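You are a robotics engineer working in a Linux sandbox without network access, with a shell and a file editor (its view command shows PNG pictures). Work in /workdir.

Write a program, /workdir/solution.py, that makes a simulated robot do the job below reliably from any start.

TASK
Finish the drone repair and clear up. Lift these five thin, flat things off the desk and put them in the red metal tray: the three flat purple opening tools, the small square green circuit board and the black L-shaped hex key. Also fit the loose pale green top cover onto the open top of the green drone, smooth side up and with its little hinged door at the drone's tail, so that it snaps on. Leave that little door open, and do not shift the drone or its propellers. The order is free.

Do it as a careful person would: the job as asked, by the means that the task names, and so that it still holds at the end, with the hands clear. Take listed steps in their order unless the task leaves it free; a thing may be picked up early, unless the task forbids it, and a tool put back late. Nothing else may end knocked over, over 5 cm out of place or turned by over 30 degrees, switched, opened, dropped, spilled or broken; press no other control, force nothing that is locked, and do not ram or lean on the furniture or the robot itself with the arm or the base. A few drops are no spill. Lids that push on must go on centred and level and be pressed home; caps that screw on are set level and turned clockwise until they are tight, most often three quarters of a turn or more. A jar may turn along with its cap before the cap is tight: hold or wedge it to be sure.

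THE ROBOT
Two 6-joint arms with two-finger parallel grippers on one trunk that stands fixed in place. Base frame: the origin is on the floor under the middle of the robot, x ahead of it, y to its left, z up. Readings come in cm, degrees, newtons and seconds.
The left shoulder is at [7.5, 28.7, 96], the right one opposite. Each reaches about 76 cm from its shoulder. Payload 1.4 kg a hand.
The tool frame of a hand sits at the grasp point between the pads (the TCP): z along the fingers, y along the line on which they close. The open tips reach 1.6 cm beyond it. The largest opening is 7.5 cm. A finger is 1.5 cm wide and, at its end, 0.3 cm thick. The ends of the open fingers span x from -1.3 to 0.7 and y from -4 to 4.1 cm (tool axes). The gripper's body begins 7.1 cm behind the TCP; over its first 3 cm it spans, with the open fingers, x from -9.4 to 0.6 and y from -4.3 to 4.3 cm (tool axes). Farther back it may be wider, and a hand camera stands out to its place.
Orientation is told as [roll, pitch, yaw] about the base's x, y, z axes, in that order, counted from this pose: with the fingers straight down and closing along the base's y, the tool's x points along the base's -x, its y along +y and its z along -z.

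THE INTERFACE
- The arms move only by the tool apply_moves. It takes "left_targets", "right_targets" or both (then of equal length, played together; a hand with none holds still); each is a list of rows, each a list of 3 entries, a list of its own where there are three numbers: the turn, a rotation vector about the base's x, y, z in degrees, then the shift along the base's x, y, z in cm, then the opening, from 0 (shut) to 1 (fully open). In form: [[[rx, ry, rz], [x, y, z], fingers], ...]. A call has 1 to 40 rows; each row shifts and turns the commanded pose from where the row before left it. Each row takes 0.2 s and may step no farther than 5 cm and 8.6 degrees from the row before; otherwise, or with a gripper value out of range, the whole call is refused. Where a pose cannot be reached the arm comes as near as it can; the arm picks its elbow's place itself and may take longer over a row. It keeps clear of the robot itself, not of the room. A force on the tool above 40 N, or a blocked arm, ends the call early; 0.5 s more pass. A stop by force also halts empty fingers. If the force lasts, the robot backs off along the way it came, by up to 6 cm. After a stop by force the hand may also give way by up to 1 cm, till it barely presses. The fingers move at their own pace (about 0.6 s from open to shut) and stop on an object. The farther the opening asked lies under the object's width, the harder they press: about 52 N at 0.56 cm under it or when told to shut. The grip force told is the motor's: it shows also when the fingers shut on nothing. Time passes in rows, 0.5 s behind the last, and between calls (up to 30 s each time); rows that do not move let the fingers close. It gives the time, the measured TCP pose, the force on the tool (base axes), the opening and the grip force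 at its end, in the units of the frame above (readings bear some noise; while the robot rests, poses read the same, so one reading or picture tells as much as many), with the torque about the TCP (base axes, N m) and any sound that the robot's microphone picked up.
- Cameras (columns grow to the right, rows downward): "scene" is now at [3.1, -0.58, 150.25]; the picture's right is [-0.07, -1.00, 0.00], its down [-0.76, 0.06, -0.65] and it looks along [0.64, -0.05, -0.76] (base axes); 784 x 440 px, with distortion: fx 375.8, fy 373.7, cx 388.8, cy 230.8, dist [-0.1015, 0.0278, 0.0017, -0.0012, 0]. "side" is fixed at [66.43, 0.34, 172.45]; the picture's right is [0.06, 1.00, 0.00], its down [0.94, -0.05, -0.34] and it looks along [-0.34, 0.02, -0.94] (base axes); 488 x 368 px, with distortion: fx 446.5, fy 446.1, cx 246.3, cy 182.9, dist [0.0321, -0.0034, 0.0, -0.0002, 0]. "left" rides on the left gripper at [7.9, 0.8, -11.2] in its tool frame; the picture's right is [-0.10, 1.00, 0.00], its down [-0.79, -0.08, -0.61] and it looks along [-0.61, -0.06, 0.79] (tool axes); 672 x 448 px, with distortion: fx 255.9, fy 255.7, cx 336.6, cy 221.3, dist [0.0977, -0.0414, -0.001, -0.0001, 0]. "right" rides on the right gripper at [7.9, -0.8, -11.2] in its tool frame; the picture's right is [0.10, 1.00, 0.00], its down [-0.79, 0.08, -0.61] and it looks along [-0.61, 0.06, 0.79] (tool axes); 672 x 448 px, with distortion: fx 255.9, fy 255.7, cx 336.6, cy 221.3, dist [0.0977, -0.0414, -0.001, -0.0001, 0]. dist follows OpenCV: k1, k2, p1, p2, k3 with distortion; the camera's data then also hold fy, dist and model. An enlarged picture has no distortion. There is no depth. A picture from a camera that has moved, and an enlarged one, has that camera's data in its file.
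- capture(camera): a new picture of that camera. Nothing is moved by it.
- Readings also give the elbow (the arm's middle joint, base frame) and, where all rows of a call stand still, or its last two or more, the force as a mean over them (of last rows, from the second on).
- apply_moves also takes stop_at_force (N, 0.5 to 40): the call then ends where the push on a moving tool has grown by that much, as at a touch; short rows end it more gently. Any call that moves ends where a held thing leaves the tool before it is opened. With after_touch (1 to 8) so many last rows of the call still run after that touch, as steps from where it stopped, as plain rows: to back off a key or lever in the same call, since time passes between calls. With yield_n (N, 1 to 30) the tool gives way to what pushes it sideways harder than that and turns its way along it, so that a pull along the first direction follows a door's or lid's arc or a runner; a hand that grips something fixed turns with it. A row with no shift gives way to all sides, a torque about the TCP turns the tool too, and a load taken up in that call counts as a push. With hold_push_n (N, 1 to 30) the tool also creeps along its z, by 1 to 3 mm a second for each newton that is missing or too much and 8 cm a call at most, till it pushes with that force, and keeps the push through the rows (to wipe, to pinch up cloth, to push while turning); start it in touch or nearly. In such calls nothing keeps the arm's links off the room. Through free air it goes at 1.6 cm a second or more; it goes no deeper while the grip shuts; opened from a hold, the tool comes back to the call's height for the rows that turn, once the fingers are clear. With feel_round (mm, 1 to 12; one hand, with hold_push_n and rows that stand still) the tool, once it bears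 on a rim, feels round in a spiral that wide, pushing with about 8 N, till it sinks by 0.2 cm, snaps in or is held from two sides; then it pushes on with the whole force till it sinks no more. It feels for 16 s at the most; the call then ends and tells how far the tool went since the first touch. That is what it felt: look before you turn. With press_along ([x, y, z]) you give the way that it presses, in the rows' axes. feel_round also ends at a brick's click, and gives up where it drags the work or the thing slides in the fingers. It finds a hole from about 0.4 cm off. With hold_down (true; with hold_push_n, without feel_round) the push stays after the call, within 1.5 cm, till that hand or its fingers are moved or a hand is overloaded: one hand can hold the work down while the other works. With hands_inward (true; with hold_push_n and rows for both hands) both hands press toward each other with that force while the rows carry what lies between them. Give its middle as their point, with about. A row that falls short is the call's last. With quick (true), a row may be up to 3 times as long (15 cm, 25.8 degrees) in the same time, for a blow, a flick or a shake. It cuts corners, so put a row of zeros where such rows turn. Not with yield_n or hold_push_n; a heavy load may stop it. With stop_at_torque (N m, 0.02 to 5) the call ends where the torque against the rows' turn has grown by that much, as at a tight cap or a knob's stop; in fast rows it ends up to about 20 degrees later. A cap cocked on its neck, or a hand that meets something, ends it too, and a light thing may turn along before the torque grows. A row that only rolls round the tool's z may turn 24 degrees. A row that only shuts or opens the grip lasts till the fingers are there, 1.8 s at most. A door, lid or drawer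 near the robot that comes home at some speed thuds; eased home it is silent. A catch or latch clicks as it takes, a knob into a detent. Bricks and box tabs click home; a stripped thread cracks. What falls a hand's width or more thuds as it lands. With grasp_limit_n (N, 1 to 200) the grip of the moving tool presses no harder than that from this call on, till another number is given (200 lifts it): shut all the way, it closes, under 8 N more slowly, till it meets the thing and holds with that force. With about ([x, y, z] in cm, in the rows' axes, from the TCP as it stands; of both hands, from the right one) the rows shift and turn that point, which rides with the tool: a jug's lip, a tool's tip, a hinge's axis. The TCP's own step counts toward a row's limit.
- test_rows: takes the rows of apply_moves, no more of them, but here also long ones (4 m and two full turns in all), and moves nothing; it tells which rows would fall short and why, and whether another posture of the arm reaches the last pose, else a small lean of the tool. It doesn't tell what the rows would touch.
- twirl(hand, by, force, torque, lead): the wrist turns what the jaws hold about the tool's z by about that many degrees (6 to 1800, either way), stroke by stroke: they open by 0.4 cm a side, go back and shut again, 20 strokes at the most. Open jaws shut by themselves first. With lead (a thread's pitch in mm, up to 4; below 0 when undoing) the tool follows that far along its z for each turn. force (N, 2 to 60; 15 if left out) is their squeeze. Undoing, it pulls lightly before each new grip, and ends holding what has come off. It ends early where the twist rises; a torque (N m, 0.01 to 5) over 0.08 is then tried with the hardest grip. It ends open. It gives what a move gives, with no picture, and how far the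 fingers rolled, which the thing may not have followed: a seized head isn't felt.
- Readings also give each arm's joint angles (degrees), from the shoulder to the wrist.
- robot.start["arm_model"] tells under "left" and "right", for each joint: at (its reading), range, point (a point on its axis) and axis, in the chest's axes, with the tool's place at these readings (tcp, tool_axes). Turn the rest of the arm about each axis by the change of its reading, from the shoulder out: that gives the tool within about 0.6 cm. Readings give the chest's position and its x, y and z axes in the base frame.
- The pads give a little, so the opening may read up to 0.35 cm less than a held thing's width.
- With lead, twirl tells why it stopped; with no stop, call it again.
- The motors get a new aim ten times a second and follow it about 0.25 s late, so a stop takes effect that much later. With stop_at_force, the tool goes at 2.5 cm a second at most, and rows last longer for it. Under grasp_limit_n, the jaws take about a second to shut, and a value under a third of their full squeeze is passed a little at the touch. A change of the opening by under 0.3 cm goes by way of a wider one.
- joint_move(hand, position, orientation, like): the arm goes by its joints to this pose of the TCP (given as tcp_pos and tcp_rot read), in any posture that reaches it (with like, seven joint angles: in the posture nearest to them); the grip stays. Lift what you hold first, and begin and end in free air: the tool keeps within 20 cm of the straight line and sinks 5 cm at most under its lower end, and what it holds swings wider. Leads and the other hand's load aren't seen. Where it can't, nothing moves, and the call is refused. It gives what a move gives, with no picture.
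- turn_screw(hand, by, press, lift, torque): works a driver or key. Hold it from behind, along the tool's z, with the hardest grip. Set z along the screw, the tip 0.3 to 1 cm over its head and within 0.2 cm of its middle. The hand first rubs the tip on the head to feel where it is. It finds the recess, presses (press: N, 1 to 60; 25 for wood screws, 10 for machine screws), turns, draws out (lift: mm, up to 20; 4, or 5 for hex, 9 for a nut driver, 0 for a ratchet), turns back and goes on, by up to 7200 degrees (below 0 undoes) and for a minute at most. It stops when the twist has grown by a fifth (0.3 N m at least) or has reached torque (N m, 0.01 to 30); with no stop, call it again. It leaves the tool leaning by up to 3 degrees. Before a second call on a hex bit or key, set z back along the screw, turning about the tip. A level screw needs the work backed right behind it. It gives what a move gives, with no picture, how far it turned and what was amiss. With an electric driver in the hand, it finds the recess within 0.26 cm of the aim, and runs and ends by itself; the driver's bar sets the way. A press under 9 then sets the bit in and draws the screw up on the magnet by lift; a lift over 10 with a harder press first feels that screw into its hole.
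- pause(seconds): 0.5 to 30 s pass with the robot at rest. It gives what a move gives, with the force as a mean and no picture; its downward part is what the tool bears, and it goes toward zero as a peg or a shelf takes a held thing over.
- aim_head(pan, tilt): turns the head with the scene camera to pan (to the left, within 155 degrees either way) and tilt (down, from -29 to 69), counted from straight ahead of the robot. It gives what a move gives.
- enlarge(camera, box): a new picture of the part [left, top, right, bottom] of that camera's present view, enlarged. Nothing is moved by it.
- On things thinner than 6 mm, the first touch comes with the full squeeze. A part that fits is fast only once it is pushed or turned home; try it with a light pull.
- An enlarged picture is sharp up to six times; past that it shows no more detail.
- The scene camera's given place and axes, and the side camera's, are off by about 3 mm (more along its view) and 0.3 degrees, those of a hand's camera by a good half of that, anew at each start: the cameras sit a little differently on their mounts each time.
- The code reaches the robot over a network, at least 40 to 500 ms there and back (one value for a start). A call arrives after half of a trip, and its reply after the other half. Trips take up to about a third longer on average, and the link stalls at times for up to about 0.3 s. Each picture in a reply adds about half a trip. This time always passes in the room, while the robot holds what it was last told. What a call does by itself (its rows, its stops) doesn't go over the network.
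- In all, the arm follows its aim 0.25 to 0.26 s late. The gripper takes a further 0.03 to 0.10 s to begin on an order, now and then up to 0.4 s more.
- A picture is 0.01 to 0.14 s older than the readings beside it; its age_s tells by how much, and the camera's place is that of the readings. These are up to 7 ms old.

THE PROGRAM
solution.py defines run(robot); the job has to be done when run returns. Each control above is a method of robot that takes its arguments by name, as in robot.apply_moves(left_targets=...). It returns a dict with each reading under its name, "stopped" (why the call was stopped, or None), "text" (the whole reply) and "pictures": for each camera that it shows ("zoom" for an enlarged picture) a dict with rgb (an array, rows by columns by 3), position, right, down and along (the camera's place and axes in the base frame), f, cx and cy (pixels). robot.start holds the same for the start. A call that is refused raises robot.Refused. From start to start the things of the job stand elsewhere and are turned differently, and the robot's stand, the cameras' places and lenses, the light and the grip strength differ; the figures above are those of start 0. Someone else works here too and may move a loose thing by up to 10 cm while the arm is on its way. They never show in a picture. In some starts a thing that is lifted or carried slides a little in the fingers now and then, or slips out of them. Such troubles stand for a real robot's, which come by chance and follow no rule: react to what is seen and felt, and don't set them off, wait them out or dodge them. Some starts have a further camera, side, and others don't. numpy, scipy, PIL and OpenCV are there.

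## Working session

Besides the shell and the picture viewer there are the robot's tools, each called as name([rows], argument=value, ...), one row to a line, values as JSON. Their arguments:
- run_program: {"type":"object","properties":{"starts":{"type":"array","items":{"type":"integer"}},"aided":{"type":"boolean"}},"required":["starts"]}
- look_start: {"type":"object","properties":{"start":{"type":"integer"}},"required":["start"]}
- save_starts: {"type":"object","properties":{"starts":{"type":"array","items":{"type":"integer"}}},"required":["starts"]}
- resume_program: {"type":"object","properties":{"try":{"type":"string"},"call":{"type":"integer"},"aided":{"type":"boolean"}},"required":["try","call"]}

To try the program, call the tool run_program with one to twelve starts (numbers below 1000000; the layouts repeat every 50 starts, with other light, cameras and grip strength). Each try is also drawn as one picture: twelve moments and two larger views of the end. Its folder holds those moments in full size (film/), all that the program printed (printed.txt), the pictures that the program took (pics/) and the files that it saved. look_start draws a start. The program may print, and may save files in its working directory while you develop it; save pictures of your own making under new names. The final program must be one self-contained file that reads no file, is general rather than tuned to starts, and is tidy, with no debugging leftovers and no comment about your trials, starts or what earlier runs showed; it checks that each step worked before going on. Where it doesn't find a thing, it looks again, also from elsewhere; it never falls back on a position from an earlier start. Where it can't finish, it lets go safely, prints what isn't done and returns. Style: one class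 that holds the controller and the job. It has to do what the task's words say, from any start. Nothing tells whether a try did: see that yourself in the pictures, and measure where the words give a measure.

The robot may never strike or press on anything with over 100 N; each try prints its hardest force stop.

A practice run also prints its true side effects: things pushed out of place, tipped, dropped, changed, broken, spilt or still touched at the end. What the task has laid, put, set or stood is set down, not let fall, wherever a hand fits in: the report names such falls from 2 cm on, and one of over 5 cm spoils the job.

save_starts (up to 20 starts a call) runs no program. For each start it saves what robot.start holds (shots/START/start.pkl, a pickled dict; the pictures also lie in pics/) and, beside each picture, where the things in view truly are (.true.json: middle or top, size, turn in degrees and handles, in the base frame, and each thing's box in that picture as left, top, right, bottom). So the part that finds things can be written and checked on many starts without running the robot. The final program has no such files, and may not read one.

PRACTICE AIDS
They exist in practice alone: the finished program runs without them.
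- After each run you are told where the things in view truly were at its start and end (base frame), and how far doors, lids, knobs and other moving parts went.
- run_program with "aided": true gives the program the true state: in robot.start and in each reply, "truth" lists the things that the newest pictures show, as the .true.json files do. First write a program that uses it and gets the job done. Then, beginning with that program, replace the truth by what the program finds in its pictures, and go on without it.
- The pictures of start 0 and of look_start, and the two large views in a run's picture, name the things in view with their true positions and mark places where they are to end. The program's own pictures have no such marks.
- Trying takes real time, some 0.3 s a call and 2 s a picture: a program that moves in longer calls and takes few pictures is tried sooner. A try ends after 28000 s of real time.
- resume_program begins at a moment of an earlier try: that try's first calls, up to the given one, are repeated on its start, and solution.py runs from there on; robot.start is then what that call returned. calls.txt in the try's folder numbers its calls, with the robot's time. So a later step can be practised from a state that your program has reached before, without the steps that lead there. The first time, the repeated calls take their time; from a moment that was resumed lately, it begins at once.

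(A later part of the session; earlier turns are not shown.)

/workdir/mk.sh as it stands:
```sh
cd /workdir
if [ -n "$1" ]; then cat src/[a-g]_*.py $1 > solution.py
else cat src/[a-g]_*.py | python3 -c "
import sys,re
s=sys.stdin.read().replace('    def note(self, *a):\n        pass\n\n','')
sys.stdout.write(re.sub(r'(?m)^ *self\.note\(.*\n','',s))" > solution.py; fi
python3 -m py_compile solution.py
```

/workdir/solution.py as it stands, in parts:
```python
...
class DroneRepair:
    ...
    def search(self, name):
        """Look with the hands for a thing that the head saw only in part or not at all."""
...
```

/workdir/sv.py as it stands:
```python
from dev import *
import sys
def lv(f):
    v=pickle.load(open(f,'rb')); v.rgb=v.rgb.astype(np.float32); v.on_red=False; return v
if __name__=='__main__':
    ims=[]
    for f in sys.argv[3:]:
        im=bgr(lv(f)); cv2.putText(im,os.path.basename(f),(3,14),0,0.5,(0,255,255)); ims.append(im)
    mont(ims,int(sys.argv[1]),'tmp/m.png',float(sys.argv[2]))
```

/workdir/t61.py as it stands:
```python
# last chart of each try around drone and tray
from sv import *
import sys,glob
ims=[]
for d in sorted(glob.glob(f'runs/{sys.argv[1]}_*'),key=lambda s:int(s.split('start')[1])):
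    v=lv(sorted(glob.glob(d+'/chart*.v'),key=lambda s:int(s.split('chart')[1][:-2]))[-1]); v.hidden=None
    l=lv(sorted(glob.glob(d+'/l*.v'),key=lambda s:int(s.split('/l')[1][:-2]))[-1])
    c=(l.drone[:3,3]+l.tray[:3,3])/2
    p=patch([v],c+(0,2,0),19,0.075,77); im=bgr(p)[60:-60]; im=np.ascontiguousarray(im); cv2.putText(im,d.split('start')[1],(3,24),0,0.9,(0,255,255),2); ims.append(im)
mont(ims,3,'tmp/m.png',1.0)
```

```bash
cd /workdir && for r in runs/054*; do echo == $r; grep -E "TRUE|plan" $r/log.txt | cut -c10-190; done
```

```text
== runs/054_start134
TRUE start drone[0. 0. 0. 0. 0.] 37.08 25.21 83.95 h-9 t0 s0 [4.5, -1.8, 0.0]
plan cover left SLIDE 47.61 36.85 76.30 h92 t-0 s0 by [5.34 2.75 0.  ]
TRUE down drone[0. 0. 0. 0. 1.] cover[0. 0. 0. 0. 0.] 47.81 36.87 76.37 h92 t-0 s-0 [-0.6, -0.8, 9.0]
TRUE 0 drone[0.  0.  0.1 0.  2. ] cover[ 0.  0.  0.  0. -1.] 47.84 36.96 76.32 h92 t-1 s1 [-7.7, -2.4, 7.2]
TRUE 1 drone[0.  0.  0.1 0.  2. ] cover[ 0.3  0.   0.  -1.   0. ] 48.21 37.08 76.35 h91 t-1 s2 [-6.5, -2.7, 8.3]
TRUE 2 drone[ 0.1  0.   0.1 -1.   2. ] cover[ 0.9  0.2  0.  -1.   1. ] 48.78 37.20 76.34 h91 t-2 s3 [-8.0, -2.6, 8.3]
TRUE 3 drone[ 0.   0.   0.1 -1.   3. ] cover[ 1.   0.2  0.1 -2.   2. ] 48.87 37.26 76.36 h90 t-3 s4 [-10.6, -4.1, 9.1]
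TRUE 4 drone[0.  0.1 0.1 2.  3. ] cover[  1.2   0.6   0.1 -10.    2. ] 49.74 37.55 76.39 h90 t-3 s4 [-7.3, -3.9, 8.5]
TRUE 5 drone[0.1 0.2 0.1 4.  3. ] cover[  1.5   1.2   0.1 -19.    2. ] 50.90 37.93 76.34 h90 t-3 s4 [-10.6, -3.6, 6.0]
TRUE 6 drone[0.  0.4 0.1 8.  3. ] cover[  1.8   1.9   0.1 -33.    2. ] 52.15 38.50 76.30 h90 t-3 s3 [-8.5, -4.1, 5.3]
plan cover left SLIDE 50.09 38.45 75.00 h60 t-0 s0 by [-2.33  8.69  0.  ]
plan cover left 48.36 46.13 75.06 h61 t10 s-0 op7.2 cost 1.1/5.1 -> 37.72 26.42 78.39 h97 t7 s1
TRUE end drone[0.1 0.5 0.  8.  0. ] 37.29 26.63 84.41 h-7 t0 s1 [4.3, -0.5, -0.5]
== runs/054_start184
TRUE start drone[0. 0. 0. 0. 0.] 37.83 24.35 84.03 h-10 t0 s-0 [8.1, -1.7, -1.0]
plan cover left SLIDE 47.74 35.98 76.29 h92 t-0 s0 by [5.35 2.72 0.  ]
TRUE down drone[-0.1  0.   0.   0.   1. ] cover[0. 0. 0. 0. 0.] 47.65 35.95 76.21 h91 t-0 s0 [0.9, 0.6, 7.0]
TRUE 0 drone[-0.1  0.   0.   0.   1. ] cover[0.1 0.  0.  0.  0. ] 47.70 36.08 76.20 h91 t-1 s2 [-9.0, -2.6, 6.4]
TRUE 1 drone[ 0.  0.  0. -1.  1.] cover[ 0.7  0.   0.  -1.   0. ] 48.30 36.10 76.20 h91 t-1 s2 [-8.4, -2.2, 8.2]
TRUE 2 drone[ 0.  0.  0. -2.  1.] cover[ 1.8  0.2  0.  -1.   1. ] 49.36 36.35 76.17 h91 t-2 s2 [-10.1, -3.4, 6.5]
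TRUE 3 drone[ 0.  0.  0. -1.  0.] cover[ 2.9  0.5  0.  -1.   1. ] 50.45 36.63 76.18 h90 t-2 s2 [-7.7, -2.7, 5.8]
TRUE 4 drone[ 0.  0.  0. -1.  0.] cover[ 3.9  0.8  0.  -1.   1. ] 51.49 36.98 76.18 h90 t-2 s1 [-7.1, -2.4, 4.7]
TRUE 5 drone[ 0.  0.  0. -1.  0.] cover[ 4.9  1.2  0.  -1.   1. ] 52.38 37.31 76.18 h90 t-2 s1 [-7.4, -2.6, 4.8]
TRUE 6 drone[ 0.  0.  0. -1.  0.] cover[ 5.9  1.6  0.  -2.   1. ] 53.46 37.78 76.17 h91 t-2 s1 [-7.0, -2.9, 4.7]
plan cover left 53.63 37.20 75.00 h90 t-0 s0 op7.2 cost 1.0/5.0 -> 38.01 24.82 78.22 h87 t-3 s1
TRUE end drone[ 0.  0.  0. -1.  0.] 38.25 24.83 83.93 h-10 t0 s0 [3.9, 0.3, -0.2]
```

```bash
cd /workdir; python3 t61.py 053; sh mk.sh && awk 'length>120' solution.py | wc -l; wc -l solution.py; python3 -m pyflakes solution.py 2>&1 | head; python3 - <<'E'
import ast,re
s=open('/workdir/solution.py').read(); t=ast.parse(s)
names=[n.name for n in ast.walk(t) if isinstance(n,(ast.FunctionDef,ast.ClassDef))]+[x.id for n in t.body if isinstance(n,ast.Assign) for x in n.targets if isinstance(x,ast.Name)]
names+=[a.asname or a.name for n in t.body if isinstance(n,(ast.Import,ast.ImportFrom)) for a in n.names]
print('unused',[n for n in names if len(re.findall(r'\b%s\b'%n,s))<2])
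print([l for l in s.splitlines() if re.search(r'note\(|open\(|pickle|truth|print\(',l)])
E
```

```text
0
1710 solution.py
python3.13: No module named pyflakes
unused ['__init__']
['    truth = np.array([tool for _, tool in sightings])', '        turns = turn_vector(truth[:, :3, :3] @ tools[:, :3, :3].transpose(0, 2, 1))', '        return np.r_[(truth - tools)[:, :3, 3].ravel(), 0.3 * turns.ravel(), 0.2 * offsets]', '                print("Setback:", setback)', '                print("Setback:", setback)', '            print(f"Not done: the {name} is not", "on the drone." if name == "cover" else "in the tray.")', '            print("Done: the five things are in the tray and the cover is on the drone.")']
```

View /workdir/tmp/m.png

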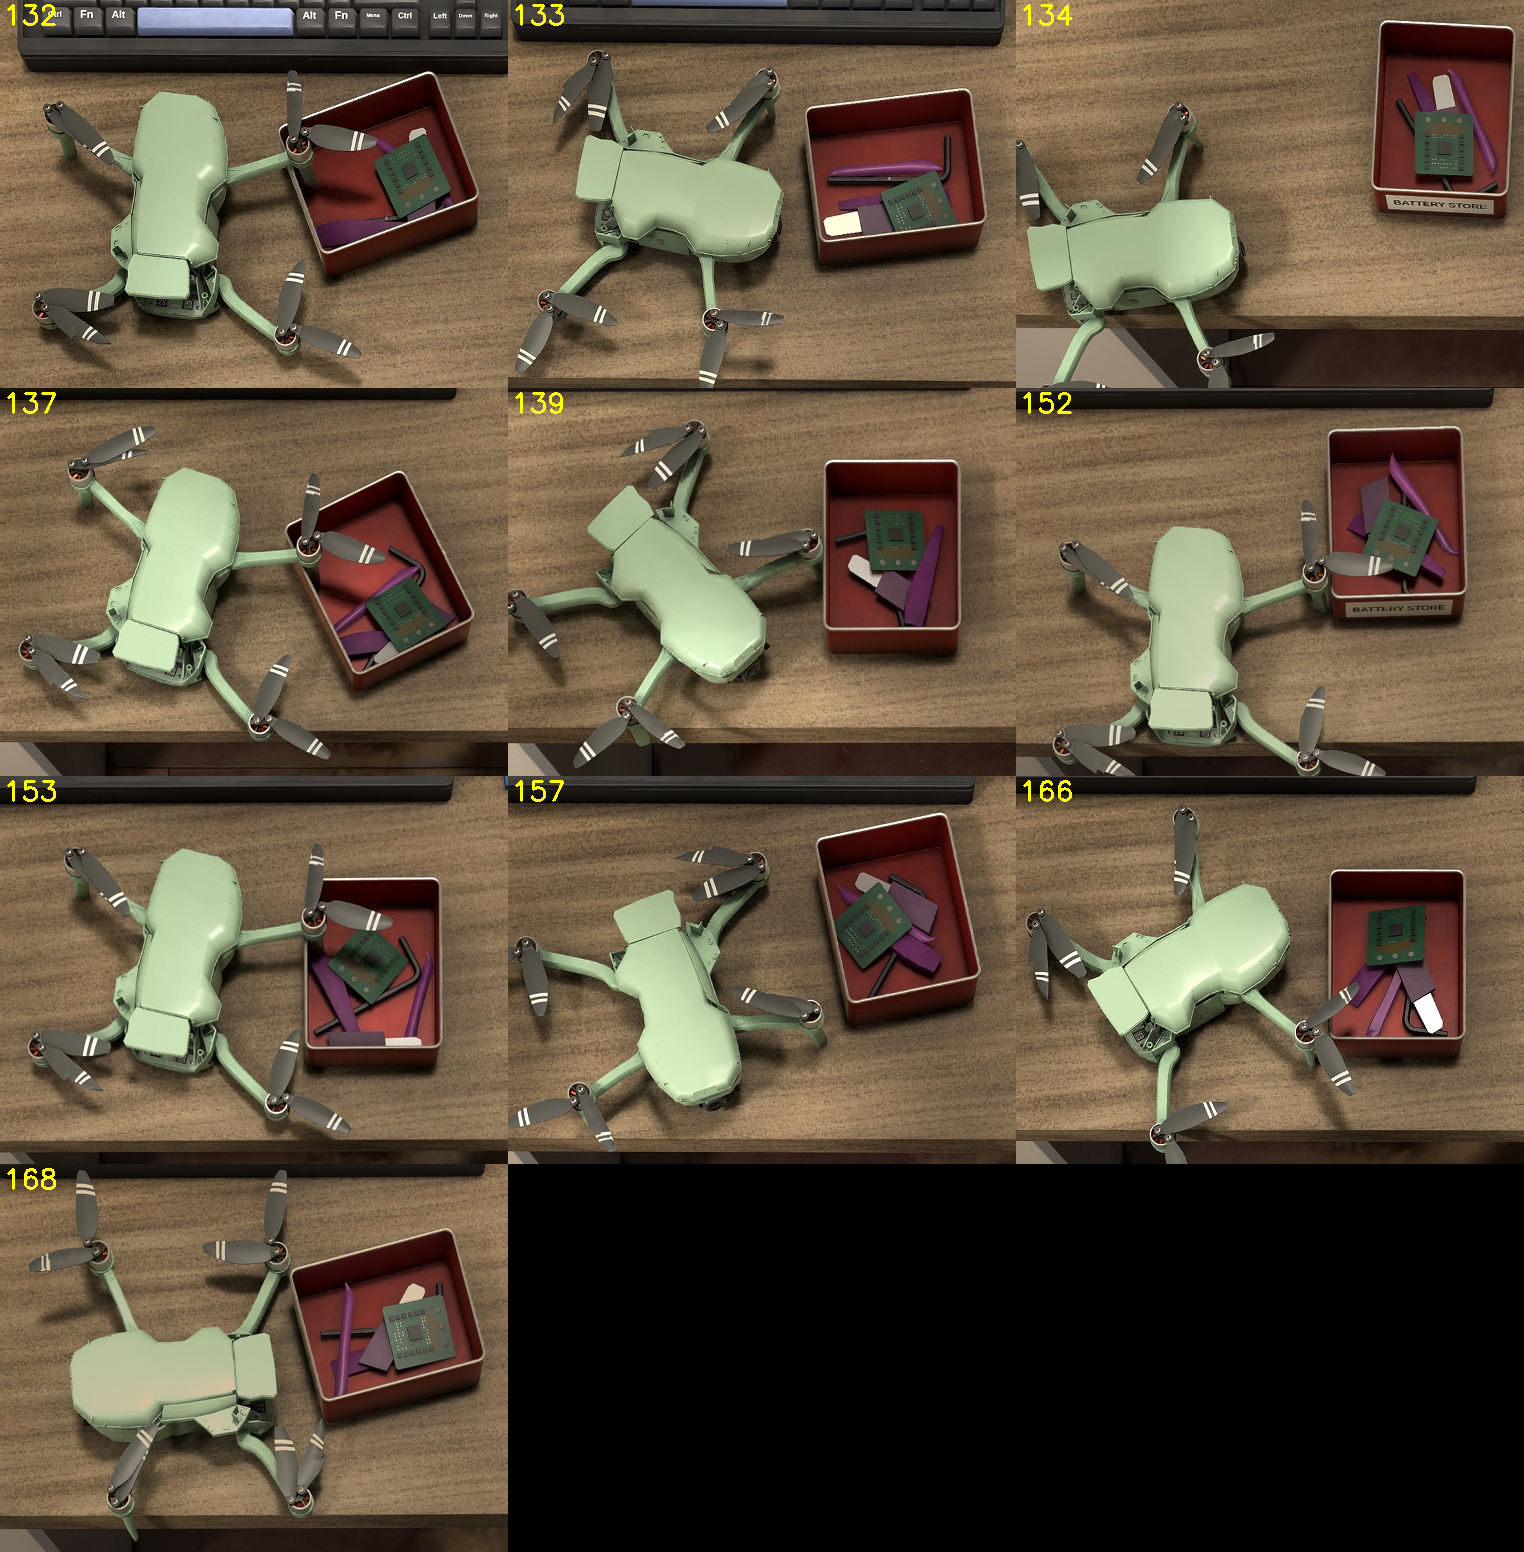

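```bash
cd /workdir && sed -i 's/\btruth\b/seen/g' src/e_arm.py && grep -n -B3 -A10 "seen = " src/e_arm.py && sh mk.sh && grep -c truth solution.py; cp solution.py tmp/final_a.py
```

```text
64-def calibrated(arm, sightings):
65-    """The arm with its joints' zeros set to fit pairs of read angles and true tool poses."""
66-    joints = np.array([angles for angles, _ in sightings])
67:    seen = np.array([tool for _, tool in sightings])
68-
69-    def misses(offsets):
70-        tools = forward(arm, joints + offsets)[0]
71-        turns = turn_vector(seen[:, :3, :3] @ tools[:, :3, :3].transpose(0, 2, 1))
72-        return np.r_[(seen - tools)[:, :3, 3].ravel(), 0.3 * turns.ravel(), 0.2 * offsets]
73-
74-    return changed(arm, at=arm.at - least_squares(misses, np.zeros(6)).x)
75-
76-
77-def route(arm, start, goal, pace):
0
```

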